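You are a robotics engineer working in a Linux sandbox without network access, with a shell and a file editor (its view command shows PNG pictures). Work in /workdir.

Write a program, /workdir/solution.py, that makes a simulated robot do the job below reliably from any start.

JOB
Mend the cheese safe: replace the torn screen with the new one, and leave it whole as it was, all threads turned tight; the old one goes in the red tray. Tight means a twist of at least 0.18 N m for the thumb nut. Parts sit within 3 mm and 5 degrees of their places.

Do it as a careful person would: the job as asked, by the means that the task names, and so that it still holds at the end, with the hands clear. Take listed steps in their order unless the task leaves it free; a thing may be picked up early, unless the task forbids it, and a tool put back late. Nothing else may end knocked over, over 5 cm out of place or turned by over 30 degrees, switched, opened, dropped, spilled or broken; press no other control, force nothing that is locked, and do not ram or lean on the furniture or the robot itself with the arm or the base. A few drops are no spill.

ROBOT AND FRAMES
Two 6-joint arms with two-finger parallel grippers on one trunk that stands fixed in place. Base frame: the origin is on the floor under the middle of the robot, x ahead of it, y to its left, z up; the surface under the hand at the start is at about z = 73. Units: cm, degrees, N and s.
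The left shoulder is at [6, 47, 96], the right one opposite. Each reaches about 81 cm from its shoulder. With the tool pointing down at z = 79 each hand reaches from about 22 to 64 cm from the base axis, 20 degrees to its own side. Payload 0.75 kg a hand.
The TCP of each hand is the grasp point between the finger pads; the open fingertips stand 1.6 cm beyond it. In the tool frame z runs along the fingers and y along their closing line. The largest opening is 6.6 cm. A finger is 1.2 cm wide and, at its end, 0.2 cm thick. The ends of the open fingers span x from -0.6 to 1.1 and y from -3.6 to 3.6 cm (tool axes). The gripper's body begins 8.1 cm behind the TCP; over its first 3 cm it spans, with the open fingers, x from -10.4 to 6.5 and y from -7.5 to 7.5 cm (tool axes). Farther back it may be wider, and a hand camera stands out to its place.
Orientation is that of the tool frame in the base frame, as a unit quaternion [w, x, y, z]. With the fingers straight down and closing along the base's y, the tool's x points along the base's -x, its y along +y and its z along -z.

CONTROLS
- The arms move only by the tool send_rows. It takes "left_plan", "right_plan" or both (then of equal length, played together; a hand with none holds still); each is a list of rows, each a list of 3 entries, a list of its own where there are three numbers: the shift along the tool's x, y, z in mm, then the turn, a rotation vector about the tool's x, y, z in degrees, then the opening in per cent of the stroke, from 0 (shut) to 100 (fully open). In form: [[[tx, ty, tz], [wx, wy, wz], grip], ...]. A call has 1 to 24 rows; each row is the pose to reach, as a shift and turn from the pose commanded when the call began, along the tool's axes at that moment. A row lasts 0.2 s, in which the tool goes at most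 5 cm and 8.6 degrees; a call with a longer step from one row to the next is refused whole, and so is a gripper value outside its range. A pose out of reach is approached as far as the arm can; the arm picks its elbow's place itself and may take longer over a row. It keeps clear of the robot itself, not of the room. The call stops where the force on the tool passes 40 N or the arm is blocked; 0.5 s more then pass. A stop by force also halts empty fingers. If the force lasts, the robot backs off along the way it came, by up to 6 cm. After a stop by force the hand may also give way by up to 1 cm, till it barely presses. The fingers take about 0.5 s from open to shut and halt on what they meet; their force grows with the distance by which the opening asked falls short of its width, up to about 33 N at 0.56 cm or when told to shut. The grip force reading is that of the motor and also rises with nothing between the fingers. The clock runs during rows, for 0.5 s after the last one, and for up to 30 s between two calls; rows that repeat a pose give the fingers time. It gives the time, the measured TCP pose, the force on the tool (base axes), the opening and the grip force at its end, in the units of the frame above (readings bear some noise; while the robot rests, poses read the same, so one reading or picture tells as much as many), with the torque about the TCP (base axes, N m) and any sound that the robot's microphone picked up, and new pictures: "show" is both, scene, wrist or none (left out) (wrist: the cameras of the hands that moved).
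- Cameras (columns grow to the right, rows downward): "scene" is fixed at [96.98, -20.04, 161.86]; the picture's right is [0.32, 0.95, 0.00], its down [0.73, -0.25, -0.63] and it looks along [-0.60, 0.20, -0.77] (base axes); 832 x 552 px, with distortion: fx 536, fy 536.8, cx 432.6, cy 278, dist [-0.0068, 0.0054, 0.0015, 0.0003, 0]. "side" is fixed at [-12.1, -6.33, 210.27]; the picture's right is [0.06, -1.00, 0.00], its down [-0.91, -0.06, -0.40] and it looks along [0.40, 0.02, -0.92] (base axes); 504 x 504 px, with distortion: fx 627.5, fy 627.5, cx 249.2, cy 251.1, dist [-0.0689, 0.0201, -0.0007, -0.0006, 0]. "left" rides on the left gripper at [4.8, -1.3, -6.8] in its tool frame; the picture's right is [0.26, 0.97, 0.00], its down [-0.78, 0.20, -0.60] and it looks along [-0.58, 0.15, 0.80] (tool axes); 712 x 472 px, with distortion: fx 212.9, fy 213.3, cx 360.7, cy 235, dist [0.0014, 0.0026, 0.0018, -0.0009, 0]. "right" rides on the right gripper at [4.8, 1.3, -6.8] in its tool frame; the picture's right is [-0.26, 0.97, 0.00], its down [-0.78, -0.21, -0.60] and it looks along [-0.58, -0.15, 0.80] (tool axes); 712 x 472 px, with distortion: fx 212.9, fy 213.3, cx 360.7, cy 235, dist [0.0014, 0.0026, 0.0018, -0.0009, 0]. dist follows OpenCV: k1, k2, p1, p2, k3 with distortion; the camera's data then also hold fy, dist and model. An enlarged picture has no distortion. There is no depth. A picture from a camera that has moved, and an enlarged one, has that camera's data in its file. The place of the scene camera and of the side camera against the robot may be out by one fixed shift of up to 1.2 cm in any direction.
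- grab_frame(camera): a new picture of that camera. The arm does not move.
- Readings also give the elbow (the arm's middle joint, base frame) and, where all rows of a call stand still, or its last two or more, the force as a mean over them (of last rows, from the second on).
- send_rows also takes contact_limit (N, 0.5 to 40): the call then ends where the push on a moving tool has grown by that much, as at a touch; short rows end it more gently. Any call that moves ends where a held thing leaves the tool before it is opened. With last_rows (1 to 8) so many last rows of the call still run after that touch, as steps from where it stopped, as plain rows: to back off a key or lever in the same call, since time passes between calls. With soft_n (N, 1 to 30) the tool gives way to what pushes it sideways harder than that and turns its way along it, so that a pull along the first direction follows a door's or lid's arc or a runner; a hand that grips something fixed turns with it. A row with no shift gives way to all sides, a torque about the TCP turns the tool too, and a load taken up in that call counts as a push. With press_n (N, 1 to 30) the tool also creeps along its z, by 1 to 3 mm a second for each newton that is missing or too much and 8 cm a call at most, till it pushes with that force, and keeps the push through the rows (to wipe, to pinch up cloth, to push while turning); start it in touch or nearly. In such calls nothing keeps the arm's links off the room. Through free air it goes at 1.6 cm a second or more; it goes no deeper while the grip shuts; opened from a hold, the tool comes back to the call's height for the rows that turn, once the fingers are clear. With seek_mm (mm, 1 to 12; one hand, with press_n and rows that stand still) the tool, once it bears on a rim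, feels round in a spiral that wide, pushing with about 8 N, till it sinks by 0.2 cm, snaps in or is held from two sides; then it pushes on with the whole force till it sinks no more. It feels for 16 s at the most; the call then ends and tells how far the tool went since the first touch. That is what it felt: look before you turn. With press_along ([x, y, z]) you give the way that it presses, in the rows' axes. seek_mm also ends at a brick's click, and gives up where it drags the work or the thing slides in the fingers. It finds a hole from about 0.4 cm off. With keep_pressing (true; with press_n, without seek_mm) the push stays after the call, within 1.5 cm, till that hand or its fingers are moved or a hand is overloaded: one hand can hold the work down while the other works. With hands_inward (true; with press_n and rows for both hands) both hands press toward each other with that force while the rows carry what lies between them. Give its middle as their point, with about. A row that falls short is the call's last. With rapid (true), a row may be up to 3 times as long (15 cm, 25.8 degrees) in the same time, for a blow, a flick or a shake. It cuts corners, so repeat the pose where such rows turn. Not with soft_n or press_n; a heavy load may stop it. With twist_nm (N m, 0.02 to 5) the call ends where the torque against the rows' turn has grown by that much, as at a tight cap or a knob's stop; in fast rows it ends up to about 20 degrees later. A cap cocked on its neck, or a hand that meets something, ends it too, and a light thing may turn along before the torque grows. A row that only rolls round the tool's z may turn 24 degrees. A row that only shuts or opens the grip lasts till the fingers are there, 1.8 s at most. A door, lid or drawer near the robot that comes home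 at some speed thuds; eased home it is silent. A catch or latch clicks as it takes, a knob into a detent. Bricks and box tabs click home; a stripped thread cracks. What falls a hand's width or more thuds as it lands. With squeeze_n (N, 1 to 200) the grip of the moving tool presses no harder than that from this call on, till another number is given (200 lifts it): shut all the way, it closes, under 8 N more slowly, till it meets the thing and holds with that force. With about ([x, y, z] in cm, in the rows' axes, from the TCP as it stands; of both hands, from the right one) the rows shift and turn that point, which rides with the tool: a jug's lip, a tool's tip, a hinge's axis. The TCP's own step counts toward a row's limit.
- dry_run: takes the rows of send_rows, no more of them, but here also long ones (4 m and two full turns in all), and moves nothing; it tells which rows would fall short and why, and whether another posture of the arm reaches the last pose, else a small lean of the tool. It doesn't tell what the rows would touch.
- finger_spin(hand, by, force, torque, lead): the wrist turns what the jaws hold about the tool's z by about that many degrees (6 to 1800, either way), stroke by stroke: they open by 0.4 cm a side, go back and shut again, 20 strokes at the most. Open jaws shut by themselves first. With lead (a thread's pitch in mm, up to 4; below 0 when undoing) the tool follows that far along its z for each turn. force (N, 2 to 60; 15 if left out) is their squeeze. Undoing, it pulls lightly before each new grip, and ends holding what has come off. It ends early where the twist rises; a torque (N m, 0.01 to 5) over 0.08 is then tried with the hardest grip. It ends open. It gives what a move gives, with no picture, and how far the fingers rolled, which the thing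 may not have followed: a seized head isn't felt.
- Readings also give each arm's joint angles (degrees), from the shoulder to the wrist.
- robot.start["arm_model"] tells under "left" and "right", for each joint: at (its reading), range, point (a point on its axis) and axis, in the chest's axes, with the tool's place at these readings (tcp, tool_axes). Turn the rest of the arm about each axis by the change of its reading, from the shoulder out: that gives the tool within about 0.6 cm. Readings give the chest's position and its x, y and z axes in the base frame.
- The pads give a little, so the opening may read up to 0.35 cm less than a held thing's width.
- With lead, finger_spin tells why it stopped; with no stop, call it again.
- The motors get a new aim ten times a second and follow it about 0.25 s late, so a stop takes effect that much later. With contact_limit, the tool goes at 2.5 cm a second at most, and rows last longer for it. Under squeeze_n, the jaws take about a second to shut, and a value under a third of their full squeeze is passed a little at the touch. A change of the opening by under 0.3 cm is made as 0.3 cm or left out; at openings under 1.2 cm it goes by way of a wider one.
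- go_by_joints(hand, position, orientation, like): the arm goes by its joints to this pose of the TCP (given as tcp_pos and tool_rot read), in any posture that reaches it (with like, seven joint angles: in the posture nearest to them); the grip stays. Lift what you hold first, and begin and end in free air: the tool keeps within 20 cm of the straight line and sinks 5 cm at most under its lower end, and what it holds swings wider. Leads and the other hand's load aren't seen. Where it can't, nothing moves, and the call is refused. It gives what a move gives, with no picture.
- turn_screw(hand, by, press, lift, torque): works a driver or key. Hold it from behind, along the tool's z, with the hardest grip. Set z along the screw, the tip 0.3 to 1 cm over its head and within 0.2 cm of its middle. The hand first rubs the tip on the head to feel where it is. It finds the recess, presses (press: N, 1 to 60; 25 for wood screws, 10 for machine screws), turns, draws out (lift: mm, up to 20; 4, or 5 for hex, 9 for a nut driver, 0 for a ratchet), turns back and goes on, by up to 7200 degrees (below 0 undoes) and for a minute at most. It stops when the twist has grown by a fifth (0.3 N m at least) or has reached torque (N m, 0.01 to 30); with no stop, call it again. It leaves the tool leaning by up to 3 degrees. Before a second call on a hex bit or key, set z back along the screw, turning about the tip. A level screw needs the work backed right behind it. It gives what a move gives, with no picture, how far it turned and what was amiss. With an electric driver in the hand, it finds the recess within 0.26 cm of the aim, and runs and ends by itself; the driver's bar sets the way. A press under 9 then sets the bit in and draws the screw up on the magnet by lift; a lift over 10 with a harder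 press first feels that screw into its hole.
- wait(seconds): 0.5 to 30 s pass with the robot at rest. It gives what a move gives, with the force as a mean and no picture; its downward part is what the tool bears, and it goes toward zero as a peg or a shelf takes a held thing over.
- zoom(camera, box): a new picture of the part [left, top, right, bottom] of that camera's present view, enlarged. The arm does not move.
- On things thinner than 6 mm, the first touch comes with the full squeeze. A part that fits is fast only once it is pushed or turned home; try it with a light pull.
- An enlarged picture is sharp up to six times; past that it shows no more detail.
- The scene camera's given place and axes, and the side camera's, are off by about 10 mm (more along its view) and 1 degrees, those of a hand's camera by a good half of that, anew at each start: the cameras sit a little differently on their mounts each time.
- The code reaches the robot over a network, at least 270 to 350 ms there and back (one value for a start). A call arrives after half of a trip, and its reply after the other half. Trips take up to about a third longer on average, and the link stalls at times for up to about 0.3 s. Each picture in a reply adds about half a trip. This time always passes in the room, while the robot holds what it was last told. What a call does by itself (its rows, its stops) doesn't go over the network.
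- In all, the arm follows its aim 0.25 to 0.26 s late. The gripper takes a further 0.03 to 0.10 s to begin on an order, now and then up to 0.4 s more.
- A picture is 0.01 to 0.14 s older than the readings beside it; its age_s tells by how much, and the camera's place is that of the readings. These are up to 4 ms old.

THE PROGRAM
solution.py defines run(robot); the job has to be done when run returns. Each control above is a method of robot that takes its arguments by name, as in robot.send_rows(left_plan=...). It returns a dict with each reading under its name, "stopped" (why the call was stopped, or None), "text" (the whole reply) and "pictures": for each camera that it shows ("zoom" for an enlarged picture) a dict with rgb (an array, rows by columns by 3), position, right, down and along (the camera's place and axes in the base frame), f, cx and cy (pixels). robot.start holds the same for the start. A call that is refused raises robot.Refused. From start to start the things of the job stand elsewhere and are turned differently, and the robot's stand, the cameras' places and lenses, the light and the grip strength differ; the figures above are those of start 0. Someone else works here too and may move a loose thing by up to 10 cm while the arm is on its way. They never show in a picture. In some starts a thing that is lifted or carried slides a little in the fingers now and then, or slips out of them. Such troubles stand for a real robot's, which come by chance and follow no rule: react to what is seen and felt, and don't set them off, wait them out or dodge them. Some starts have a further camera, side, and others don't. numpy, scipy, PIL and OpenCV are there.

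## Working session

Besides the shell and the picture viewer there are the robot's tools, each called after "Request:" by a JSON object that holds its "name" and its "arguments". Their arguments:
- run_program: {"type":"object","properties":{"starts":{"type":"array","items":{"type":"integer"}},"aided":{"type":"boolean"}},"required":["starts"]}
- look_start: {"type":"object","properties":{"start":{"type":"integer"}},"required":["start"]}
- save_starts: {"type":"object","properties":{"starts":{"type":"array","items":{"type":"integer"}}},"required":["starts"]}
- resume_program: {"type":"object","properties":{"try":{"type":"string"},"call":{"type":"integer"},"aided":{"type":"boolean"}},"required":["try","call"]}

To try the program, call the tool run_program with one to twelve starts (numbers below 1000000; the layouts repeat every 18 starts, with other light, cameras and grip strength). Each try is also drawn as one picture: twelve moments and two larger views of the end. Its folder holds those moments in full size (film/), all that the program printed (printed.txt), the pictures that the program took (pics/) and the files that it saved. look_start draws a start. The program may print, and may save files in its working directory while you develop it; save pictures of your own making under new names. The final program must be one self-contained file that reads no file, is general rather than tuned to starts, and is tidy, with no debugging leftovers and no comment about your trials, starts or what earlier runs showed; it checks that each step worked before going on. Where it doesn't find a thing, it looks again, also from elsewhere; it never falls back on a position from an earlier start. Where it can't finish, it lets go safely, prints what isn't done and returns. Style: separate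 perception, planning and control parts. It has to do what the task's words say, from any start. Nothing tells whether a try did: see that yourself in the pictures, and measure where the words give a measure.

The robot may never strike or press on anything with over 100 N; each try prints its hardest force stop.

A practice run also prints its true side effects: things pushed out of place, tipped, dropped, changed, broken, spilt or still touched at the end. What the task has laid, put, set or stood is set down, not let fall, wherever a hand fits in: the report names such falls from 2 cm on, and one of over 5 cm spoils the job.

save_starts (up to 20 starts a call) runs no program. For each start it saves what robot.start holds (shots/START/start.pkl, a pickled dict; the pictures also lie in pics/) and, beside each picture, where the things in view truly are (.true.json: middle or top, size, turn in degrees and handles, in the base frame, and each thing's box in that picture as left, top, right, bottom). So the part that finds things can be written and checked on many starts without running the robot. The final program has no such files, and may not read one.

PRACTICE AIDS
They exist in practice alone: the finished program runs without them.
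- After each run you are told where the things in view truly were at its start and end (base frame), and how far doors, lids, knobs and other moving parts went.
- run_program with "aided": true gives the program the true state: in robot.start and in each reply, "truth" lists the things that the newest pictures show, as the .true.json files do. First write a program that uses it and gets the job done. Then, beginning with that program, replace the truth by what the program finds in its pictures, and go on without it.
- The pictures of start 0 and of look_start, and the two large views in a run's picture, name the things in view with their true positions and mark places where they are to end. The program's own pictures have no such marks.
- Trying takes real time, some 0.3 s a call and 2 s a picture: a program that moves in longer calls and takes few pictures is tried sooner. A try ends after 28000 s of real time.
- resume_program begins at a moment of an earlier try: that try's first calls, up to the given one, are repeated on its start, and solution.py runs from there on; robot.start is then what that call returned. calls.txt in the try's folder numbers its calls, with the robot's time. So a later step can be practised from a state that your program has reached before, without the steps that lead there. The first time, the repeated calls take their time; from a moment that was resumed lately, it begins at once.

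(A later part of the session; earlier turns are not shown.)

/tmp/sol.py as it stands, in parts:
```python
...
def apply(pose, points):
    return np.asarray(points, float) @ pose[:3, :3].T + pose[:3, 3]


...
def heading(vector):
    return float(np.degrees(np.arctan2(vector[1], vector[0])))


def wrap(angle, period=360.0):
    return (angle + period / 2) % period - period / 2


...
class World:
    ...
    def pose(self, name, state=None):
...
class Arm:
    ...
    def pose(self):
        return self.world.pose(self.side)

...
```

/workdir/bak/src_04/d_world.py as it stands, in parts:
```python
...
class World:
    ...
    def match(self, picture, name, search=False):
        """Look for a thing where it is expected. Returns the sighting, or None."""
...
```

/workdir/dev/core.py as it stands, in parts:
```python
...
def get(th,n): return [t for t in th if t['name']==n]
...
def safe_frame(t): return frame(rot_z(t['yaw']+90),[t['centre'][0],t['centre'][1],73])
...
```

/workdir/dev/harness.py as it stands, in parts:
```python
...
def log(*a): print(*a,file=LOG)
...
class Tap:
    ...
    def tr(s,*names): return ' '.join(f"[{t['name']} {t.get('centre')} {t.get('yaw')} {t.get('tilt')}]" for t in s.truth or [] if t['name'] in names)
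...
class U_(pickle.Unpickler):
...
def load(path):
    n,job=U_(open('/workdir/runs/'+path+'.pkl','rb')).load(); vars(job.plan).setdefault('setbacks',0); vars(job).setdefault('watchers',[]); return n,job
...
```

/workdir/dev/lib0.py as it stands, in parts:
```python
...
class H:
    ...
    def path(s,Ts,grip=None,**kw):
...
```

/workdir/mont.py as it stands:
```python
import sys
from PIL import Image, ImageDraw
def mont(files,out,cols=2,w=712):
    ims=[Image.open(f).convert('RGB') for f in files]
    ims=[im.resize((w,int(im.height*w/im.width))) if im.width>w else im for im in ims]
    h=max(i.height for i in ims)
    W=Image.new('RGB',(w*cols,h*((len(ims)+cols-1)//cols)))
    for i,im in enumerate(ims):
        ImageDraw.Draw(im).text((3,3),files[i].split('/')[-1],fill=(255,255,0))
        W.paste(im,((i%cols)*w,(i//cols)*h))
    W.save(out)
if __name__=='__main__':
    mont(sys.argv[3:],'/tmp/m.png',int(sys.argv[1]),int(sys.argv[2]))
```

Request:
{"name": "run_program", "arguments": {"starts": [0,1,5,7,8,9,12,13,15,17,20,21], "aided": true}}

```text
start 0: the program ran to its end; ended at 1987 s after 955 calls; force stops 0; side effects: none; picture: runs/030_start0/film.png
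truly, at the start (base frame, cm): cheese safe middle [45.0, 12.9, 81.8], turned -84.0 degrees; new screen middle [61.1, 23.0, 80.4], turned -96.0 degrees; fly screen middle [45.7, 5.5, 81.6], turned 6.0 degrees; fly screen middle [52.3, 13.6, 81.6], turned -84.0 degrees; fly screen middle [44.2, 20.2, 81.6], turned 6.0 degrees; safe roof middle [45.0, 12.9, 90.2], turned -84.0 degrees; thumb nut middle [36.4, 19.7, 90.0], turned -84.0 degrees; thumb nut middle [53.5, 6.0, 90.0], turned -84.0 degrees; torn screen middle [37.6, 12.1, 81.6], turned -84.0 degrees; scrap tray top [55.4, -27.1, 73.4], turned 88.0 degrees; screen holder middle [61.1, 23.0, 74.5], turned -96.0 degrees; red tray middle [55.4, -27.1, 74.2], turned 88.0 degrees
truly, at the end (base frame, cm): cheese safe middle [46.6, 14.2, 81.8], turned -84.0 degrees; new screen middle [39.2, 13.4, 81.6], turned -84.0 degrees; fly screen middle [47.5, 6.8, 81.6], turned 6.0 degrees; fly screen middle [53.9, 15.0, 81.6], turned -83.0 degrees; fly screen middle [45.7, 21.6, 81.6], turned 6.0 degrees; safe roof middle [46.5, 14.2, 90.2], turned -83.0 degrees; thumb nut middle [38.0, 21.1, 90.0], turned 85.0 degrees; thumb nut middle [55.1, 7.4, 90.0], turned 7.0 degrees; torn screen middle [55.3, -27.0, 73.7], turned -2.0 degrees; scrap tray top [55.6, -27.1, 73.4], turned 88.0 degrees

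start 1: the program ran to its end; ended at 1687 s after 740 calls; force stops 0; side effects: none; picture: runs/030_start1/film.png
truly, at the start (base frame, cm): cheese safe middle [47.0, 7.0, 81.8], turned -87.0 degrees; new screen middle [54.6, 33.5, 80.4], turned -86.0 degrees; fly screen middle [47.4, -0.3, 81.6], turned 3.0 degrees; fly screen middle [54.4, 7.4, 81.6], turned -87.0 degrees; fly screen middle [46.7, 14.4, 81.6], turned 3.0 degrees; safe roof middle [47.0, 7.0, 90.2], turned -87.0 degrees; thumb nut middle [38.9, 14.4, 90.0], turned -87.0 degrees; thumb nut middle [55.2, -0.3, 90.0], turned -87.0 degrees; torn screen middle [39.6, 6.7, 81.6], turned -87.0 degrees; scrap tray top [57.3, -19.4, 73.4], turned -68.0 degrees; screen holder middle [54.6, 33.5, 74.5], turned -86.0 degrees
truly, at the end (base frame, cm): cheese safe middle [47.4, 6.9, 81.8], turned -90.0 degrees; new screen middle [40.0, 7.0, 81.6], turned -90.0 degrees; fly screen middle [47.3, -0.4, 81.6], turned -1.0 degrees; fly screen middle [54.8, 6.9, 81.6], turned -90.0 degrees; fly screen middle [47.5, 14.4, 81.6], turned 0.0 degrees; safe roof middle [47.5, 6.9, 90.2], turned -90.0 degrees; thumb nut middle [39.7, 14.7, 90.0], turned 66.0 degrees; thumb nut middle [55.1, -0.9, 90.0], turned 10.0 degrees; torn screen middle [59.4, -18.4, 73.7], turned 22.0 degrees; scrap tray top [57.8, -19.2, 73.4], turned -68.0 degrees

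start 5: the program ran to its end; ended at 1690 s after 723 calls; force stops 0; side effects: none; picture: runs/030_start5/film.png
truly, at the start (base frame, cm): cheese safe middle [45.6, 6.7, 81.8], turned -106.0 degrees; new screen middle [63.8, 23.2, 80.4], turned -87.0 degrees; fly screen middle [43.5, -0.4, 81.6], turned -16.0 degrees; fly screen middle [52.7, 4.7, 81.6], turned -106.0 degrees; fly screen middle [47.6, 13.8, 81.6], turned -16.0 degrees; safe roof middle [45.6, 6.7, 90.2], turned -106.0 degrees; thumb nut middle [40.2, 16.3, 90.0], turned -106.0 degrees; thumb nut middle [50.9, -2.9, 90.0], turned -106.0 degrees; torn screen middle [38.5, 8.7, 81.6], turned -106.0 degrees; scrap tray top [49.9, -25.6, 73.4], turned -113.0 degrees; red tray middle [49.9, -25.6, 74.2], turned -113.0 degrees
truly, at the end (base frame, cm): cheese safe middle [46.2, 6.3, 81.8], turned -109.0 degrees; new screen middle [39.2, 8.8, 81.6], turned -109.0 degrees; fly screen middle [43.7, -0.8, 81.6], turned -19.0 degrees; fly screen middle [53.2, 3.8, 81.6], turned -109.0 degrees; fly screen middle [48.6, 13.3, 81.6], turned -20.0 degrees; safe roof middle [46.2, 6.3, 90.2], turned -109.0 degrees; thumb nut middle [41.5, 16.1, 90.0], turned 79.0 degrees; thumb nut middle [50.9, -3.6, 90.0], turned -18.0 degrees; torn screen middle [50.0, -25.9, 73.7], turned 68.0 degrees; scrap tray top [50.0, -25.4, 73.4], turned -113.0 degrees; red tray middle [50.0, -25.4, 74.2], turned -113.0 degrees

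start 7: the program ran to its end; ended at 1700 s after 729 calls; force stops 0; side effects: none; picture: runs/030_start7/film.png
truly, at the start (base frame, cm): cheese safe middle [42.9, 3.6, 81.8], turned -69.0 degrees; new screen middle [50.7, 31.7, 80.4], turned -74.0 degrees; fly screen middle [45.5, -3.3, 81.6], turned 21.0 degrees; fly screen middle [49.9, 6.2, 81.6], turned -69.0 degrees; fly screen middle [40.3, 10.5, 81.6], turned 21.0 degrees; safe roof middle [42.9, 3.6, 90.2], turned -69.0 degrees; thumb nut middle [33.0, 8.1, 90.0], turned -69.0 degrees; thumb nut middle [52.9, -0.9, 90.0], turned -69.0 degrees; torn screen middle [36.0, 1.0, 81.6], turned -69.0 degrees; scrap tray top [46.3, -22.8, 73.4], turned -103.0 degrees; screen holder middle [50.7, 31.7, 74.5], turned -74.0 degrees; red tray middle [46.3, -22.8, 74.2], turned -103.0 degrees
truly, at the end (base frame, cm): cheese safe middle [44.1, 2.6, 81.8], turned -68.0 degrees; new screen middle [37.1, -0.1, 81.6], turned -68.0 degrees; fly screen middle [46.8, -4.2, 81.6], turned 22.0 degrees; fly screen middle [50.9, 5.3, 81.6], turned -68.0 degrees; fly screen middle [41.2, 9.5, 81.6], turned 22.0 degrees; safe roof middle [44.0, 2.7, 90.2], turned -68.0 degrees; thumb nut middle [34.0, 6.9, 90.0], turned -25.0 degrees; thumb nut middle [54.1, -1.7, 90.0], turned 33.0 degrees; torn screen middle [47.8, -22.8, 73.7], turned -12.0 degrees; scrap tray top [46.0, -22.6, 73.4], turned -102.0 degrees; screen holder middle [50.5, 31.7, 74.5], turned -74.0 degrees; red tray middle [46.0, -22.6, 74.2], turned -102.0 degrees

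start 8: the program ran to its end; ended at 1741 s after 827 calls; force stops 0; side effects: none; picture: runs/030_start8/film.png
truly, at the start (base frame, cm): cheese safe middle [40.0, -1.0, 81.8], turned -115.0 degrees; new screen middle [46.1, 29.5, 80.4], turned -110.0 degrees; fly screen middle [36.8, -7.7, 81.6], turned -25.0 degrees; fly screen middle [46.6, -4.2, 81.6], turned -115.0 degrees; fly screen middle [43.1, 5.6, 81.6], turned -25.0 degrees; safe roof middle [40.0, -1.0, 90.2], turned -115.0 degrees; thumb nut middle [36.3, 9.3, 90.0], turned -115.0 degrees; thumb nut middle [43.6, -11.4, 90.0], turned -115.0 degrees; torn screen middle [33.3, 2.1, 81.6], turned -115.0 degrees; scrap tray top [36.9, -25.9, 73.4], turned -108.0 degrees; red tray middle [36.9, -25.9, 74.2], turned -108.0 degrees; screen holder middle [46.1, 29.5, 74.5], turned -110.0 degrees
truly, at the end (base frame, cm): cheese safe middle [41.6, -1.2, 81.8], turned -121.0 degrees; new screen middle [35.2, 2.7, 81.6], turned -121.0 degrees; fly screen middle [37.7, -7.5, 81.6], turned -32.0 degrees; fly screen middle [47.9, -5.0, 81.6], turned -121.0 degrees; fly screen middle [45.5, 5.2, 81.6], turned -31.0 degrees; safe roof middle [41.7, -1.2, 90.2], turned -122.0 degrees; thumb nut middle [39.0, 9.5, 90.0], turned 41.0 degrees; thumb nut middle [44.1, -11.8, 90.0], turned 4.0 degrees; torn screen middle [36.6, -26.8, 73.7], turned 71.0 degrees; scrap tray top [37.1, -25.4, 73.4], turned -108.0 degrees; red tray middle [37.1, -25.4, 74.2], turned -108.0 degrees; screen holder middle [46.0, 29.6, 74.5], turned -110.0 degrees

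start 9: the program ran to its end; ended at 1379 s after 640 calls; force stops 0; side effects: none; picture: runs/030_start9/film.png
truly, at the start (base frame, cm): cheese safe middle [34.1, -3.8, 81.8], turned -80.0 degrees; new screen middle [49.1, 26.8, 80.4], turned -85.0 degrees; fly screen middle [35.4, -11.0, 81.6], turned 10.0 degrees; fly screen middle [41.3, -2.5, 81.6], turned -80.0 degrees; fly screen middle [32.8, 3.5, 81.6], turned 10.0 degrees; safe roof middle [34.1, -3.8, 90.2], turned -80.0 degrees; thumb nut middle [25.1, 2.5, 90.0], turned -80.0 degrees; thumb nut middle [43.1, -10.0, 90.0], turned -80.0 degrees; scrap tray top [35.7, -29.1, 73.4], turned -100.0 degrees; red tray middle [35.7, -29.1, 74.2], turned -100.0 degrees
truly, at the end (base frame, cm): cheese safe middle [34.1, -3.8, 81.8], turned -83.0 degrees; new screen middle [26.8, -4.7, 81.6], turned -83.0 degrees; fly screen middle [35.1, -11.1, 81.6], turned 7.0 degrees; fly screen middle [41.5, -2.9, 81.6], turned -83.0 degrees; fly screen middle [33.2, 3.6, 81.6], turned 7.0 degrees; safe roof middle [34.2, -3.8, 90.2], turned -83.0 degrees; thumb nut middle [25.5, 3.0, 90.0], turned 71.0 degrees; thumb nut middle [42.8, -10.5, 90.0], turned 86.0 degrees; torn screen middle [35.7, -28.7, 73.7], turned 81.0 degrees; scrap tray top [35.8, -28.8, 73.4], turned -99.0 degrees; red tray middle [35.8, -28.8, 74.2], turned -99.0 degrees; screen holder middle [49.1, 26.8, 74.5], turned -85.0 degrees

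start 12: the program ran to its end; ended at 1554 s after 762 calls; force stops 0; side effects: none; picture: runs/030_start12/film.png
truly, at the start (base frame, cm): cheese safe middle [33.2, 11.8, 81.8], turned -40.0 degrees; new screen middle [38.4, 32.1, 80.4], turned -55.0 degrees; fly screen middle [38.9, 7.0, 81.6], turned 50.0 degrees; fly screen middle [38.0, 17.4, 81.6], turned -40.0 degrees; safe roof middle [33.2, 11.8, 90.2], turned -40.0 degrees; thumb nut middle [22.3, 10.9, 90.0], turned -40.0 degrees; thumb nut middle [44.2, 12.6, 90.0], turned -40.0 degrees; torn screen middle [28.4, 6.1, 81.6], turned -40.0 degrees; scrap tray top [67.0, -16.8, 73.4], turned -49.0 degrees; screen holder middle [38.4, 32.1, 74.5], turned -55.0 degrees
truly, at the end (base frame, cm): cheese safe middle [32.9, 11.9, 81.8], turned -45.0 degrees; new screen middle [27.8, 6.6, 81.6], turned -45.0 degrees; fly screen middle [38.2, 6.6, 81.6], turned 45.0 degrees; fly screen middle [38.2, 17.2, 81.6], turned -45.0 degrees; fly screen middle [27.7, 17.1, 81.6], turned 45.0 degrees; safe roof middle [33.0, 12.0, 90.2], turned -45.0 degrees; thumb nut middle [22.0, 11.8, 90.0], turned -164.0 degrees; thumb nut middle [43.9, 12.0, 90.0], turned 5.0 degrees; torn screen middle [68.2, -15.9, 73.7], turned 41.0 degrees; scrap tray top [66.9, -16.9, 73.4], turned -49.0 degrees; screen holder middle [38.4, 32.1, 74.5], turned -55.0 degrees

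start 13: the program ran to its end; ended at 1587 s after 708 calls; force stops 0; side effects: none; picture: runs/030_start13/film.png
truly, at the start (base frame, cm): cheese safe middle [42.1, 2.7, 81.8], turned -77.0 degrees; new screen middle [47.4, 26.5, 80.4], turned -97.0 degrees; fly screen middle [43.8, -4.5, 81.6], turned 13.0 degrees; fly screen middle [49.3, 4.5, 81.6], turned -77.0 degrees; fly screen middle [40.4, 9.9, 81.6], turned 13.0 degrees; safe roof middle [42.1, 2.7, 90.2], turned -77.0 degrees; thumb nut middle [32.8, 8.5, 90.0], turned -77.0 degrees; thumb nut middle [51.5, -3.0, 90.0], turned -77.0 degrees; torn screen middle [34.9, 1.0, 81.6], turned -77.0 degrees; scrap tray top [41.8, -23.9, 73.4], turned -112.0 degrees; red tray middle [41.8, -23.9, 74.2], turned -112.0 degrees; screen holder middle [47.4, 26.5, 74.5], turned -97.0 degrees
truly, at the end (base frame, cm): cheese safe middle [42.9, 2.9, 81.8], turned -81.0 degrees; new screen middle [35.6, 1.7, 81.6], turned -81.0 degrees; fly screen middle [44.1, -4.4, 81.6], turned 9.0 degrees; fly screen middle [50.2, 4.0, 81.6], turned -81.0 degrees; fly screen middle [41.7, 10.2, 81.6], turned 9.0 degrees; safe roof middle [42.9, 2.9, 90.2], turned -81.0 degrees; thumb nut middle [34.0, 9.3, 90.0], turned 138.0 degrees; thumb nut middle [51.7, -3.5, 90.0], turned 95.0 degrees; torn screen middle [42.0, -23.3, 73.7], turned 69.0 degrees; scrap tray top [42.0, -23.5, 73.4], turned -112.0 degrees; screen holder middle [47.3, 26.5, 74.5], turned -97.0 degrees; red tray middle [42.0, -23.5, 74.2], turned -112.0 degrees

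start 15: the program ran to its end; ended at 1333 s after 656 calls; force stops 0; side effects: none; picture: runs/030_start15/film.png
truly, at the start (base frame, cm): cheese safe middle [43.1, 0.8, 81.8], turned -117.0 degrees; new screen middle [52.3, 30.4, 80.4], turned -76.0 degrees; fly screen middle [39.8, -5.8, 81.6], turned -27.0 degrees; fly screen middle [49.7, -2.6, 81.6], turned -117.0 degrees; fly screen middle [46.5, 7.4, 81.6], turned -27.0 degrees; safe roof middle [43.1, 0.8, 90.2], turned -117.0 degrees; thumb nut middle [39.8, 11.2, 90.0], turned -117.0 degrees; thumb nut middle [46.5, -9.6, 90.0], turned -117.0 degrees; torn screen middle [36.6, 4.2, 81.6], turned -117.0 degrees; scrap tray top [56.2, -24.7, 73.4], turned -80.0 degrees; screen holder middle [52.3, 30.4, 74.5], turned -76.0 degrees; red tray middle [56.2, -24.7, 74.2], turned -80.0 degrees
truly, at the end (base frame, cm): cheese safe middle [42.9, 1.0, 81.8], turned -122.0 degrees; new screen middle [36.7, 4.9, 81.6], turned -122.0 degrees; fly screen middle [39.0, -5.3, 81.6], turned -32.0 degrees; fly screen middle [49.2, -2.9, 81.6], turned -122.0 degrees; fly screen middle [46.8, 7.3, 81.6], turned -32.0 degrees; safe roof middle [42.9, 1.1, 90.2], turned -122.0 degrees; thumb nut middle [40.5, 11.7, 90.0], turned 77.0 degrees; thumb nut middle [45.4, -9.7, 90.0], turned 65.0 degrees; torn screen middle [58.0, -24.1, 73.7], turned 10.0 degrees; scrap tray top [56.3, -24.7, 73.4], turned -80.0 degrees; screen holder middle [52.5, 30.4, 74.5], turned -76.0 degrees

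start 17: the program ran to its end; ended at 1722 s after 721 calls; force stops 0; side effects: none; picture: runs/030_start17/film.png
truly, at the start (base frame, cm): cheese safe middle [41.4, 2.9, 81.8], turned -81.0 degrees; new screen middle [58.4, 5.9, 80.4], turned -93.0 degrees; fly screen middle [42.6, -4.4, 81.6], turned 9.0 degrees; fly screen middle [48.8, 4.1, 81.6], turned -81.0 degrees; safe roof middle [41.4, 2.9, 90.2], turned -81.0 degrees; thumb nut middle [32.6, 9.4, 90.0], turned -81.0 degrees; thumb nut middle [50.3, -3.5, 90.0], turned -81.0 degrees; torn screen middle [34.1, 1.8, 81.6], turned -81.0 degrees; scrap tray top [48.0, -38.8, 73.4], turned 128.0 degrees
truly, at the end (base frame, cm): cheese safe middle [42.1, 2.9, 81.8], turned -84.0 degrees; new screen middle [34.7, 2.2, 81.6], turned -84.0 degrees; fly screen middle [42.8, -4.4, 81.6], turned 6.0 degrees; fly screen middle [49.5, 3.8, 81.6], turned -84.0 degrees; fly screen middle [41.3, 10.3, 81.6], turned 6.0 degrees; safe roof middle [42.1, 3.0, 90.2], turned -84.0 degrees; thumb nut middle [33.6, 9.9, 90.0], turned 140.0 degrees; thumb nut middle [50.6, -4.0, 90.0], turned 113.0 degrees; torn screen middle [49.2, -38.0, 73.7], turned 38.0 degrees; scrap tray top [48.1, -38.7, 73.4], turned 128.0 degrees; red tray middle [48.1, -38.7, 74.2], turned 128.0 degrees

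start 20: the program ran to its end; ended at 1531 s after 632 calls; force stops 0; side effects: none; picture: runs/030_start20/film.png
truly, at the start (base frame, cm): cheese safe middle [43.8, -1.4, 81.8], turned -92.0 degrees; new screen middle [56.6, 30.7, 80.4], turned -98.0 degrees; fly screen middle [43.6, -8.8, 81.6], turned -2.0 degrees; fly screen middle [51.2, -1.6, 81.6], turned -92.0 degrees; fly screen middle [44.0, 6.0, 81.6], turned -2.0 degrees; safe roof middle [43.8, -1.4, 90.2], turned -92.0 degrees; thumb nut middle [36.3, 6.6, 90.0], turned -92.0 degrees; thumb nut middle [51.3, -9.4, 90.0], turned -92.0 degrees; torn screen middle [36.4, -1.2, 81.6], turned -92.0 degrees; scrap tray top [45.5, -25.1, 73.4], turned -88.0 degrees; red tray middle [45.5, -25.1, 74.2], turned -88.0 degrees
truly, at the end (base frame, cm): cheese safe middle [43.9, -1.2, 81.8], turned -93.0 degrees; new screen middle [36.6, -0.8, 81.6], turned -93.0 degrees; fly screen middle [43.5, -8.6, 81.6], turned -4.0 degrees; fly screen middle [51.3, -1.6, 81.6], turned -93.0 degrees; fly screen middle [44.4, 6.1, 81.6], turned -4.0 degrees; safe roof middle [44.0, -1.3, 90.2], turned -93.0 degrees; thumb nut middle [36.7, 7.0, 90.0], turned 70.0 degrees; thumb nut middle [51.2, -9.4, 90.0], turned 123.0 degrees; torn screen middle [45.3, -25.0, 73.7], turned 2.0 degrees; scrap tray top [45.7, -25.1, 73.4], turned -88.0 degrees; red tray middle [45.7, -25.1, 74.2], turned -88.0 degrees

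start 21: the program ran to its end; ended at 1710 s after 687 calls; force stops 0; side effects: none; picture: runs/030_start21/film.png
truly, at the start (base frame, cm): cheese safe middle [45.1, -0.1, 81.8], turned -109.0 degrees; new screen middle [57.4, 27.0, 80.4], turned -122.0 degrees; fly screen middle [42.6, -7.1, 81.6], turned -19.0 degrees; fly screen middle [52.1, -2.5, 81.6], turned -109.0 degrees; fly screen middle [47.5, 6.9, 81.6], turned -19.0 degrees; safe roof middle [45.1, -0.1, 90.2], turned -109.0 degrees; thumb nut middle [40.2, 9.7, 90.0], turned -109.0 degrees; thumb nut middle [49.9, -10.0, 90.0], turned -109.0 degrees; torn screen middle [38.1, 2.3, 81.6], turned -109.0 degrees; scrap tray top [58.2, -24.0, 73.4], turned -99.0 degrees; red tray middle [58.2, -24.0, 74.2], turned -99.0 degrees
truly, at the end (base frame, cm): cheese safe middle [45.3, 0.0, 81.8], turned -110.0 degrees; new screen middle [38.4, 2.5, 81.6], turned 70.0 degrees; fly screen middle [42.8, -7.0, 81.6], turned -20.0 degrees; fly screen middle [52.3, -2.5, 81.6], turned -110.0 degrees; fly screen middle [47.9, 7.0, 81.6], turned -20.0 degrees; safe roof middle [45.4, 0.0, 90.2], turned -110.0 degrees; thumb nut middle [40.7, 9.9, 90.0], turned 58.0 degrees; thumb nut middle [50.0, -9.9, 90.0], turned 2.0 degrees; torn screen middle [57.8, -23.7, 73.7], turned -8.0 degrees; scrap tray top [58.3, -24.0, 73.4], turned -99.0 degrees
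truly, parts that move: pink pastry box right front ear turns from 90 (shut) to 0 (open) degrees: -0 at the start, -0 to -0 on the way, -0 at the end; pink pastry box inner wall turns from 90 (shut) to 0 (open) degrees: 0 at the start, 0 to 0 on the way, 0 at the end
```

```bash
cd /workdir; cp -r src bak/src_09; for d in runs/030_*; do echo "## ${d#runs/030_} $(cat $d/printed.txt | tr '\n' ' ' | cut -c1-150)"; grep -E "SETBACK| found | right |Traceback|FAILED" $d/log.txt | grep -v " see " | grep -vE " (take|plan|grasp|hold) " | sed 's/  */ /g' | cut -c1-170; echo "  felt: $(grep ' felt ' $d/log.txt | awk '{print $4}' | uniq -c | tr -s ' \n' ' ')"; done
```

```text
## start0 
n364 t770.3 found torn screen table [ 55.08 -33.5 73.85 -70.96 -68.38 -70.23] 90.27
n638 t1361.7 SETBACK Stopped('the left arm stopped in row 2 (left hand): the held thing left the tool; the commanded pose is now the measured one')
  felt:  8 new 20 roof 4 second 4 first 
## start1 
n331 t711.7 found torn screen table [ 62.41 -24.53 73.94 -52.44 -79.88 -54.63] 90.7
n408 t880.5 SETBACK Stopped('the left arm stopped in row 9 (left hand): the held thing left the tool; the commanded pose is now the measured one')
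n413 t888.5 found roof table [48.02 54.86 72.89 -0.13 0.09 15.43] 0.15
  felt:  6 new 9 roof 4 second 4 first 
## start12 
n125 t260.9 SETBACK Stopped('the left arm stopped in row 7 (left hand): the held thing left the tool; the commanded pose is now the measured one')
n134 t279.3 found first nut safe [44.13 13.01 90.08 0.03 -0.06 49.91] 0.07
n150 t313.0 SETBACK Stopped('the left arm stopped in row 7 (left hand): the held thing left the tool; the commanded pose is now the measured one')
n366 t732.5 found torn screen table [ 72.22 -20.74 74.05 -39.36 -84.29 -38.45] 90.69
  felt:  8 new 8 roof 4 second 4 first 
## start13 
n310 t683.1 found torn screen table [ 48.4 -25.26 73.75 -17.1 -88.69 -16.52] 89.9
  felt:  8 new 8 roof 5 second 4 first 
## start15 
n277 t559.2 found torn screen table [ 59.58 -30.46 73.65 -62.7 -73.45 -61.03] 90.46
  felt:  7 new 7 roof 4 second 5 first 
## start17 
n287 t670.2 found torn screen table [ 53.31 -42.99 73.72 -40.63 -83.39 -39.92] 90.26
n577 t1327.3 SETBACK Stopped('the right arm stopped in row 6 (right hand): the held thing left the tool; the commanded pose is now the measured one')
n585 t1360.8 found first nut table [ 46.28 -17.43 72.86 0. 0. -49.57] 0.0
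  felt:  20 new 8 roof 4 second 4 first 
## start20 
n283 t655.5 found torn screen table [ 45.04 -18.48 73.63 70.71 -67.8 70.84] 89.65
  felt:  8 new 7 roof 3 second 4 first 
## start21 
 truth [cheese safe [45.2, 0.0, 81.8] -110.0 0] [new screen [57.4, 27.0, 80.4] -122.0 0] [safe roof [46.3, 42.8, 75.0] -30.0 0] [thumb nut [40.0, 24.8, 73.8] 126.0 0] [th
n305 t730.0 found torn screen table [ 58.73 -17.31 73.41 63.2 -72.2 63.74] 89.38
  felt:  16 new 6 roof 5 second 5 first 
## start5 
n33 t81.2 SETBACK Moved('the safe is not where it was')
n39 t96.3 found safe table [ 45.27 6.01 72.92 0. 0. -16.76] 0.0
n331 t762.8 found torn screen table [ 55.65 -29.14 73.29 -18.22 -88.18 -17.75] 89.56
n355 t800.6 SETBACK Moved('the safe is not where it was')
n362 t819.0 found safe table [ 45.65 5.89 72.69 0. 0. -17.15] 0.0
  felt:  9 new 8 roof 4 second 4 first 
## start7 
n335 t760.0 found torn screen table [ 49.2 -15.98 73.63 60.33 -73.76 60.16] 89.47
  felt:  8 new 8 roof 4 second 4 first 
## start8 
n271 t538.0 found torn screen table [ 42.99 -28.47 73.76 -14.42 -88.94 -13.95] 89.8
n410 t799.0 SETBACK Stopped('the left arm stopped in row 8 (left hand): the held thing left the tool; the commanded pose is now the measured one')
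n415 t817.4 found second nut table [ 32.36 21.12 73.53 -20.76 31.78 48.07] 36.81
n415 t817.4 right second nut left 238.07 0 36.81 6.81
n446 t911.1 found second nut table [ 50.03 46.96 73.12 -0. -0. -128.11] 0.0
n531 t1114.9 SETBACK Stopped('the left arm stopped in row 12 (left hand): the held thing left the tool; the commanded pose is now the measured one')
n608 t1230.8 SETBACK Moved('the first nut is not where it was')
n614 t1252.9 found first nut table [ 35.94 -38.51 73.14 -0. -0. -91.01] 0.0
n625 t1274.3 SETBACK Stopped('the right arm stopped in row 9 (right hand): the held thing left the tool; the commanded pose is now the measured one')
n633 t1310.1 found first nut table [ 39.63 -39.28 74.81 131.68 121.92 0.16] 179.45
n633 t1310.1 right first nut right 80 48 179.45 101.75
n658 t1377.2 found first nut table [ 51.15 -38.5 74.45 118.87 13.94 -121.98] 88.56
n658 t1377.2 right first nut right 13.06 0 88.56 58.56
n681 t1430.8 found first nut table [ 51.27 -38.52 73.54 -17.44 34.86 45.54] 37.91
n681 t1430.8 right first nut right 230.24 0 37.91 7.91
  felt:  8 new 7 roof 4 second 4 first 
## start9 
n263 t552.4 found torn screen table [ 41.85 -29.75 73.73 -7.4 -89.36 -7.52] 89.58
  felt:  16 new 7 roof 3 second 4 first 
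```

```bash
cd /workdir; for d in runs/030_*; do echo "## ${d#runs/030_}"; grep -E " nip " $d/log.txt | sed 's/  */ /g; s/ nut//' | cut -d' ' -f3- | cut -c1-110; done
```

```text
## start0
nip second -0.02 0.17 [0.1 0.19 0.27 0.23 0.18 0.1 ]
nip second -0.02 0.17 [ 0.01 0.14 0.23 0.23 -0.06]
nip second -0.03 0.17 [0.07 0.2 0.28 0.16]
nip first 0.15 0.08 [-0.14 -0.13 -0.2 -0.03 -0.06 -0.16 -0. -0.06 -0.01]
nip first 0.12 0.08 [-0.03 -0.11 -0.15 -0.24 -0.13 -0.14 -0.11 -0.19 -0.02]
nip first 0.07 0.09 [-0.12 -0.24 -0.22 -0.03 -0.14 -0.07 -0.05 -0.15 -0.24]
nip first 0.03 0.08 [-0.15 -0.23 -0.11 -0.08 -0.25 -0.08 -0.22 -0.01 -0.03]
nip first 0.01 0.08 [-0.07 -0.1 -0.06 0.14 0.2 0.28 0.33]
nip first 0.01 0.08 [0.24 0.04]
## start1
nip second -0.02 0.13 [0.15 0.23 0.25 0.24 0.28 0.32]
nip second -0.02 0.13 [0.35 0.29]
nip first -0.0 -0.04 [0.43 0.33]
nip first -0.0 -0.04 [0.4 0.5]
## start12
nip second -0.05 0.17 [0.18 0.29 0.36]
nip second -0.06 0.17 [-0.01 0.14 0.36 0.31]
nip first -0.04 0.16 [0.31 0.27 0.22 0.25 0.16]
nip first -0.07 0.16 [0.03 0.09 0.07 0.11 0.04 0.05 0.1 0.07 0.1 ]
nip first -0.08 0.16 [0.15 0.06 0.09 0.14 0.24 0.22 0.18 0.16 0.2 ]
nip first -0.09 0.16 [0.09 0.05 0.17 0.17 0.27 0.2 0.25 0.19 0.2 ]
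## start13
nip second -0.05 0.11 [0.19 0.19 0.25 0.32 0.13]
nip second -0.05 0.11 [0.2 0.02]
nip second -0.05 0.11 [0.15 0.17 0.01 0.17 0.25 0.27 0.3 0.38]
nip first -0.01 -0.03 [0.47 0.28]
nip first -0.01 -0.03 [0.39 0.45]
## start15
nip second 0.01 0.14 [0.01 0.18 0.26 0.05]
nip second 0.01 0.14 [0.13 0.21 0.3 0.36]
nip first -0.04 0.14 [ 0.17 0.13 0.22 0.18 0.21 -0.13]
nip first -0.06 0.14 [0.22 0.2 0.12]
nip first -0.04 0.14 [0.3 0.09]
nip first -0.05 0.14 [0.2 0.17 0.12 0.13 0.28 0.23 0.03]
## start17
nip second -0.04 0.15 [0.05 0.14 0.19 0.18 0.25 0.31 0.32]
nip second -0.04 0.15 [0.34 0.37]
nip first -0.01 0.04 [0.13 0.28 0.35]
nip first -0.01 0.04 [0.16 0.29 0.49]
## start20
nip second -0.03 0.15 [0.1 0.15 0.18 0.26 0.34 0.42]
nip second -0.03 0.15 [0.21 0.22 0.32 0.31]
nip first -0.02 0.12 [0.27 0.25 0.2 0.11]
nip first -0.02 0.12 [0.33 0.37]
## start21
nip second 0.0 0.17 [0.18 0.22 0.29 0.28 0.3 ]
nip second -0.0 0.17 [0.25 0.22 0.11]
nip second -0.01 0.17 [0.18 0.17 0.17 0.06 0.19 0.32 0.36]
nip first 0.04 0.09 [0.17 0.29 0.26 0.35]
nip first 0.04 0.09 [0.17 0.03 0.28 0.33]
## start5
nip second -0.0 0.15 [0.06 0.03 0.18 0.2 0.18 0.27 0.26 0.32 0.35]
nip second -0.02 0.15 [0.04 0.15 0.3 0.35]
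nip first -0.02 0.04 [0.25 0.27 0.28 0.33 0.38]
nip first -0.01 0.04 [0.38 0.3 ]
## start7
nip second 0.0 0.11 [0.27 0.19 0.1 ]
nip second 0.01 0.11 [0.2 0.21 0.22 0.28 0.29]
nip first -0.01 -0.04 [0.49 0.22]
nip first -0.01 -0.04 [0.28 0.34 0.33]
## start8
nip second -0.04 0.17 [0.05 0.15 0.12 0.17 0.22 0.16 0.18 0.16 0.18]
nip second -0.04 0.17 [0.07 0.09 0.13 0.17 0.17 0.21 0.23 0.24 0.24]
nip second -0.05 0.17 [0.22 0.16 0.26 0.2 0.14]
nip second -0.05 0.17 [0.07 0.25 0.26 0.25 0.2 0.16 0.09]
nip first 0.03 0.14 [-0. 0.2 0.21 0.29 0.29]
nip first 0.04 0.14 [0.22 0.2 0.16 0.1 ]
nip first 0.03 0.14 [0.25 0.21 0.15]
nip first 0.03 0.14 [0.24 0.23 0.17 0.02]
## start9
nip second 0.0 0.16 [0.17 0.22 0.26 0.26 0.33 0.34]
nip second -0.01 0.16 [0.28 0.26 0.23 0.07]
nip first -0.0 0.13 [ 0.16 -0.05 0.2 0.25 0.25 0.31 0.31]
nip first -0.02 0.13 [0.34 0.33]
```

```bash
cd /workdir; cat dev/t25.py | head -20; cat > dev/t41.py <<'EOF'
"true nut turn (against the safe) between pictures while tightening"
import sys,os; sys.path.insert(0,'/workdir/dev'); os.chdir('/tmp')
from harness import *
for run in sorted(glob.glob(f'/workdir/runs/{sys.argv[1]}')):
    f=open(run+'/ops.pkl','rb'); U_(f).load(); T={}
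    while True:
        try: name,a,k,o,n,th=U_(f).load()
        except EOFError: break
        if th: T[n]=th
    L=[l.split() for l in open(run+'/log.txt') if re.match(r'n\d+ t\S+ (nip|stroke) ',l)]
    ns=np.array(sorted(T))
    def at(n,which):
        for m in ns[ns>n][:3]:
            sf=get(T[m],'cheese safe'); nuts=[t for t in get(T[m],'thumb nut') if t['centre'][2]>89]
            if sf and nuts:
                S=safe_frame(sf[0]); t=min(nuts,key=lambda t:norm(apply(inv(S),t['centre'])[:2]-which))
                if norm(apply(inv(S),t['centre'])[:2]-which)<2: return t['yaw']-sf[0]['yaw'],sf[0]['yaw']
    job=load(run.split('/')[-1]+'/ck_2')[1]; tr=get(T[ns[40]],'cheese safe') 
    print('##',run.split('_')[-1])
    for nut in ('second','first'):
        idx=[i for i,l in enumerate(L) if l[2]=='nip' and l[3]==nut]
        if not idx: continue
        which=job.studs[nut+' nut'][:2,3]
        if tr and abs(wrap(heading(job.world.pose('safe')[:3,0])-tr[0]['yaw']-90))>90: which=-which
        out=[]; prev=None
        for l in L[idx[0]-3:idx[-1]+1]:
            if l[3]!=nut: continue
            y=at(int(l[0][1:]),which)
            if y and prev:
                tw=max(map(float,re.findall(r'-?[\d.]+',' '.join(l[7:])))) if l[2]=='nip' else None
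                out.append(f"{l[2][0]}{-wrap(y[0]-prev[0]-(0 if l[2]=='nip' else -90))+(0 if l[2]=='nip' else 90):.0f}/{prev[1]-y[1]:.0f}"+(f'({tw})' if tw is not None else ''))
            prev=y
        print(' ',nut,' '.join(out))
EOF
python dev/t41.py '030_*'
```

```text
import sys,os; sys.path.insert(0,'/workdir/dev'); os.chdir('/tmp')
from harness import *
run,lo,hi=sys.argv[1],int(sys.argv[2]),int(sys.argv[3]); names=sys.argv[4:]
f=open(f'/workdir/runs/{run}/ops.pkl','rb'); W=U_(f).load()
while True:
    try: name,a,k,op,n,th=U_(f).load()
    except EOFError: break
    if name=='moved_to' and lo<=n<=hi: print(n,'move',a[0],W.arms[a[0]].forward(a[1])[:3,3],op[a[0]])
    if name=='picture' and lo<=n<=hi:
        print(n,a[0],*[f"[{t['name']} {t.get('centre')} {t.get('yaw')} {t.get('tilt')}]" for t in th if t['name'] in names])
## start0
  second s-60/0 s-61/0 n72/3(0.27) n1/1(0.23) n1/0(0.28)
  first s67/0 s66/-1 n44/0(-0.0) s68/0 n44/0(-0.02) s67/0 s68/0 n45/-1(-0.03) s68/0 s68/0 n44/0(-0.01) n44/-1(0.33) n2/0(0.24)
## start1
  second s-61/0 s-62/0 n108/1(0.32) n1/0(0.35)
  first s71/0 s78/0 n72/0(0.43) n6/0(0.5)
## start12
  second s136/0 s134/0 n142/-1(0.36) n2/0(0.36)
  first s-85/0 s-84/0 n-83/0(0.31) n40/0(0.11) n27/1(0.24) n15/0(0.27)
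## start13
  second s-62/1 s-60/0 n80/0(0.32) n4/1(0.2) n16/0(0.38)
  first s113/0 s114/0 n32/1(0.47) n5/0(0.45)
## start15
  second s-60/0 s-61/0 n80/1(0.26) n1/0(0.36)
  first s-61/1 s-60/0 n110/0(0.22) n0/0(0.22) n0/1(0.3) n2/0(0.28)
## start17
  second s-63/0 s-64/0 n112/2(0.32) n4/0(0.37)
  first s125/0 s125/0 n76/0(0.35) n2/0(0.49)
## start20
  second s-61/0 s-64/0 n140/1(0.42) n19/0(0.32)
  first s150/0 s150/0 n96/0(0.27) n6/0(0.37)
## start21
  second s-61/0 s-60/0 n112/0(0.3) n1/0(0.25) n8/0(0.36)
  first s165/0 s163/0 n49/0(0.35) n2/0(0.33)
## start5
  second s-60/0 s-60/0 n131/0(0.35) n4/0(0.35)
  first s135/0 s130/0 n66/-1(0.38) n0/0(0.38)
## start7
  second s-60/0 s-60/0 n82/1(0.27) n23/0(0.29)
  first s88/1 s91/-1 n90/0(0.49) n8/0(0.34)
## start8
  second s-61/0 s-60/0 n156/6(0.22) n21/-1(0.24) n6/0(0.26) n8/0(0.26)
  first s-59/-1 s-60/1 n90/0(0.29) n1/-1(0.22) n1/0(0.25) n1/0(0.24)
## start9
  second s-60/-1 s-61/0 n173/1(0.34) n1/0(0.28)
  first s-62/1 s-60/0 n90/0(0.31) n5/0(0.34)
```

```bash
cd /workdir; grep -B8 "SETBACK Moved" runs/030_start5/log.txt | sed 's/  */ /g' | cut -c1-150
```

```text
 see 27 right right 0.37 25 [ 0.35 -0.86 -0.24 0.07 0.02 0.06] chi 5.4
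 see 27 right safe 0.63 227 [-2.11 0.8 0.6 3.25 4.3 -0.5 ] chi 10.1
 see 29 right safe 0.68 255 [-0.34 -0.31 -0.31 -0.48 0.42 0.31] chi 4.0
 see 31 right safe 0.70 236 [-0.82 0.05 -0.04 0.39 0.46 0.03] chi 3.3
 see 33 right right 0.27 18 [ 0. -0.02 -0.18 0.02 -0.01 0.01] chi 0.5
 see 33 right safe 0.39 150 [-0.01 0.27 0.09 0.53 0.01 0.05] chi 4.3
 see 33 right safe 0.40 151 [-0.02 0.29 0.09 0.62 0.04 0.14] chi 5.2
 see 33 right safe 0.40 152 [-0.01 0.3 0.09 0.67 0.03 0.17] chi 5.6
n33 t81.2 SETBACK Moved('the safe is not where it was')
--
 see 346 scene new screen 0.72 120 [ 0.08 -0.01 0.05 -0.06 -0.18 -0.1 ] chi 0.7
 see 348 left new screen 0.66 163 [ 0.01 0.04 -0. 0.15 -0.05 0.28] chi 0.3
 see 349 scene new screen 0.67 112 [ 0.04 -0.01 0.03 -0.05 -0.11 -0.09] chi 0.3
 see 351 left new screen 0.71 169 [ 0.07 0.43 -0.55 2.12 -0.37 0.67] chi 14.6
 see 352 scene new screen 0.92 169 [ 0.07 -0.22 -0.07 -0.68 -0.1 -0.22] chi 4.7
 see 354 left safe 0.76 146 [-0.09 0.06 0.04 0.02 0.03 0.05] chi 3.7
 see 355 right safe 0.45 376 [ 0.19 0.07 0.13 0.18 -0.02 -0.16] chi 1.9
 see 355 right safe 0.47 386 [0.18 0.06 0.15 0.23 0.03 0.1 ] chi 1.2
n355 t800.6 SETBACK Moved('the safe is not where it was')
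```

```bash
cd /workdir/runs/030_start5; python /workdir/mont.py 2 712 dbg_0027_right.jpg dbg_0033_right.jpg dbg_0355_right.jpg dbg_0354_left.jpg; cd /workdir; python - <<'EOF'
import sys,os; sys.path.insert(0,'/workdir/dev'); os.chdir('/tmp')
from harness import *
for run in sorted(glob.glob('/workdir/runs/030_*')):
    r=run.split('/')[-1]; j=load(r+'/ck_2')[1]; S={}
    for l in open(run+'/log.txt'):
        m=re.match(r'\s+see \d+ (\w+) (safe) (\d\.\d\d) (\d+)',l)
        if m: S.setdefault(m[1],[]).append(float(m[3]))
    print(r[4:],*[f"{c}:{(200/j.world.gains[c]).round().astype(int)} {np.percentile(S[c],10):.2f}/{np.median(S[c]):.2f}" for c in ('left','right')])
EOF
```

```text
start0 left:[197 199 196] 0.74/0.96 right:[199 203 194] 0.60/0.78
start1 left:[186 176 165] 0.70/0.88 right:[218 199 181] 0.63/0.95
start12 left:[199 206 188] 0.77/0.93 right:[186 185 167] 0.65/0.79
start13 left:[209 212 198] 0.71/0.88 right:[208 202 183] 0.63/0.94
start15 left:[181 179 161] 0.76/0.90 right:[204 196 172] 0.65/0.89
start17 left:[244 247 237] 0.46/0.75 right:[211 214 205] 0.69/0.91
start20 left:[224 225 209] 0.64/0.79 right:[219 216 197] 0.61/0.92
start21 left:[250 247 230] 0.38/0.84 right:[232 231 214] 0.36/0.78
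start5 left:[216 209 187] 0.69/0.93 right:[255 255 255] 0.52/0.70
start7 left:[171 166 143] 0.78/0.92 right:[192 190 165] 0.67/0.93
start8 left:[255 249 231] 0.62/0.90 right:[237 217 189] 0.74/0.89
start9 left:[188 187 172] 0.65/0.81 right:[148 144 133] 0.57/0.82
```

View /tmp/m.png

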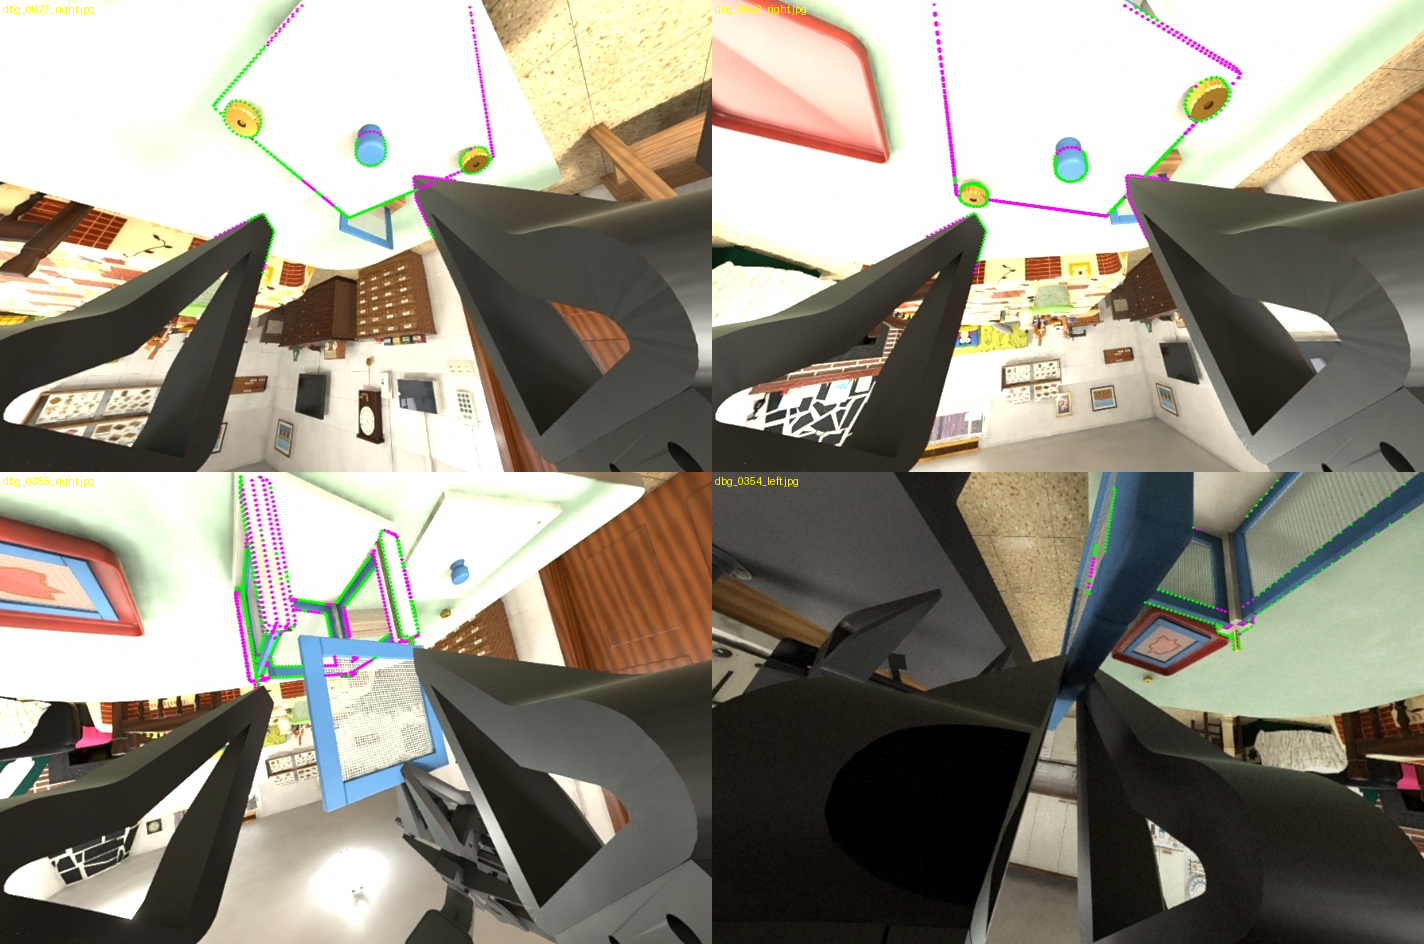

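Request:
{"name": "save_starts", "arguments": {"starts": [18,19,21,22,23,24,25,26,27,28,29,30,31,32,33,34,35,36,37,38]}}

```text
shots/18: start.pkl, pics/000_scene.true.json, pics/000_right.true.json, pics/000_left.true.json, pics/000_side.true.json
shots/19: start.pkl, pics/000_scene.true.json, pics/000_right.true.json, pics/000_left.true.json, pics/000_side.true.json
shots/21: start.pkl, pics/000_scene.true.json, pics/000_right.true.json, pics/000_left.true.json, pics/000_side.true.json
shots/22: start.pkl, pics/000_scene.true.json, pics/000_right.true.json, pics/000_left.true.json, pics/000_side.true.json
shots/23: start.pkl, pics/000_scene.true.json, pics/000_right.true.json, pics/000_left.true.json, pics/000_side.true.json
shots/24: start.pkl, pics/000_scene.true.json, pics/000_right.true.json, pics/000_left.true.json, pics/000_side.true.json
shots/25: start.pkl, pics/000_scene.true.json, pics/000_right.true.json, pics/000_left.true.json, pics/000_side.true.json
shots/26: start.pkl, pics/000_scene.true.json, pics/000_right.true.json, pics/000_left.true.json, pics/000_side.true.json
shots/27: start.pkl, pics/000_scene.true.json, pics/000_right.true.json, pics/000_left.true.json, pics/000_side.true.json
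shots/28: start.pkl, pics/000_scene.true.json, pics/000_right.true.json, pics/000_left.true.json, pics/000_side.true.json
shots/29: start.pkl, pics/000_scene.true.json, pics/000_right.true.json, pics/000_left.true.json, pics/000_side.true.json
shots/30: start.pkl, pics/000_scene.true.json, pics/000_right.true.json, pics/000_left.true.json, pics/000_side.true.json
shots/31: start.pkl, pics/000_scene.true.json, pics/000_right.true.json, pics/000_left.true.json, pics/000_side.true.json
shots/32: start.pkl, pics/000_scene.true.json, pics/000_right.true.json, pics/000_left.true.json, pics/000_side.true.json
shots/33: start.pkl, pics/000_scene.true.json, pics/000_right.true.json, pics/000_left.true.json, pics/000_side.true.json
shots/34: start.pkl, pics/000_scene.true.json, pics/000_right.true.json, pics/000_left.true.json, pics/000_side.true.json
shots/35: start.pkl, pics/000_scene.true.json, pics/000_right.true.json, pics/000_left.true.json, pics/000_side.true.json
shots/36: start.pkl, pics/000_scene.true.json, pics/000_right.true.json, pics/000_left.true.json, pics/000_side.true.json
shots/37: start.pkl, pics/000_scene.true.json, pics/000_right.true.json, pics/000_left.true.json, pics/000_side.true.json
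shots/38: start.pkl, pics/000_scene.true.json, pics/000_right.true.json, pics/000_left.true.json, pics/000_side.true.json
```

```bash
cd /workdir; python mont.py 4 480 $(for s in 18 19 21 22 23 24 25 26 27 28 29 30 31 32 33 34 35 36 37 38; do echo shots/$s/pics/*scene.png; done)
```

```text
(no output)
```

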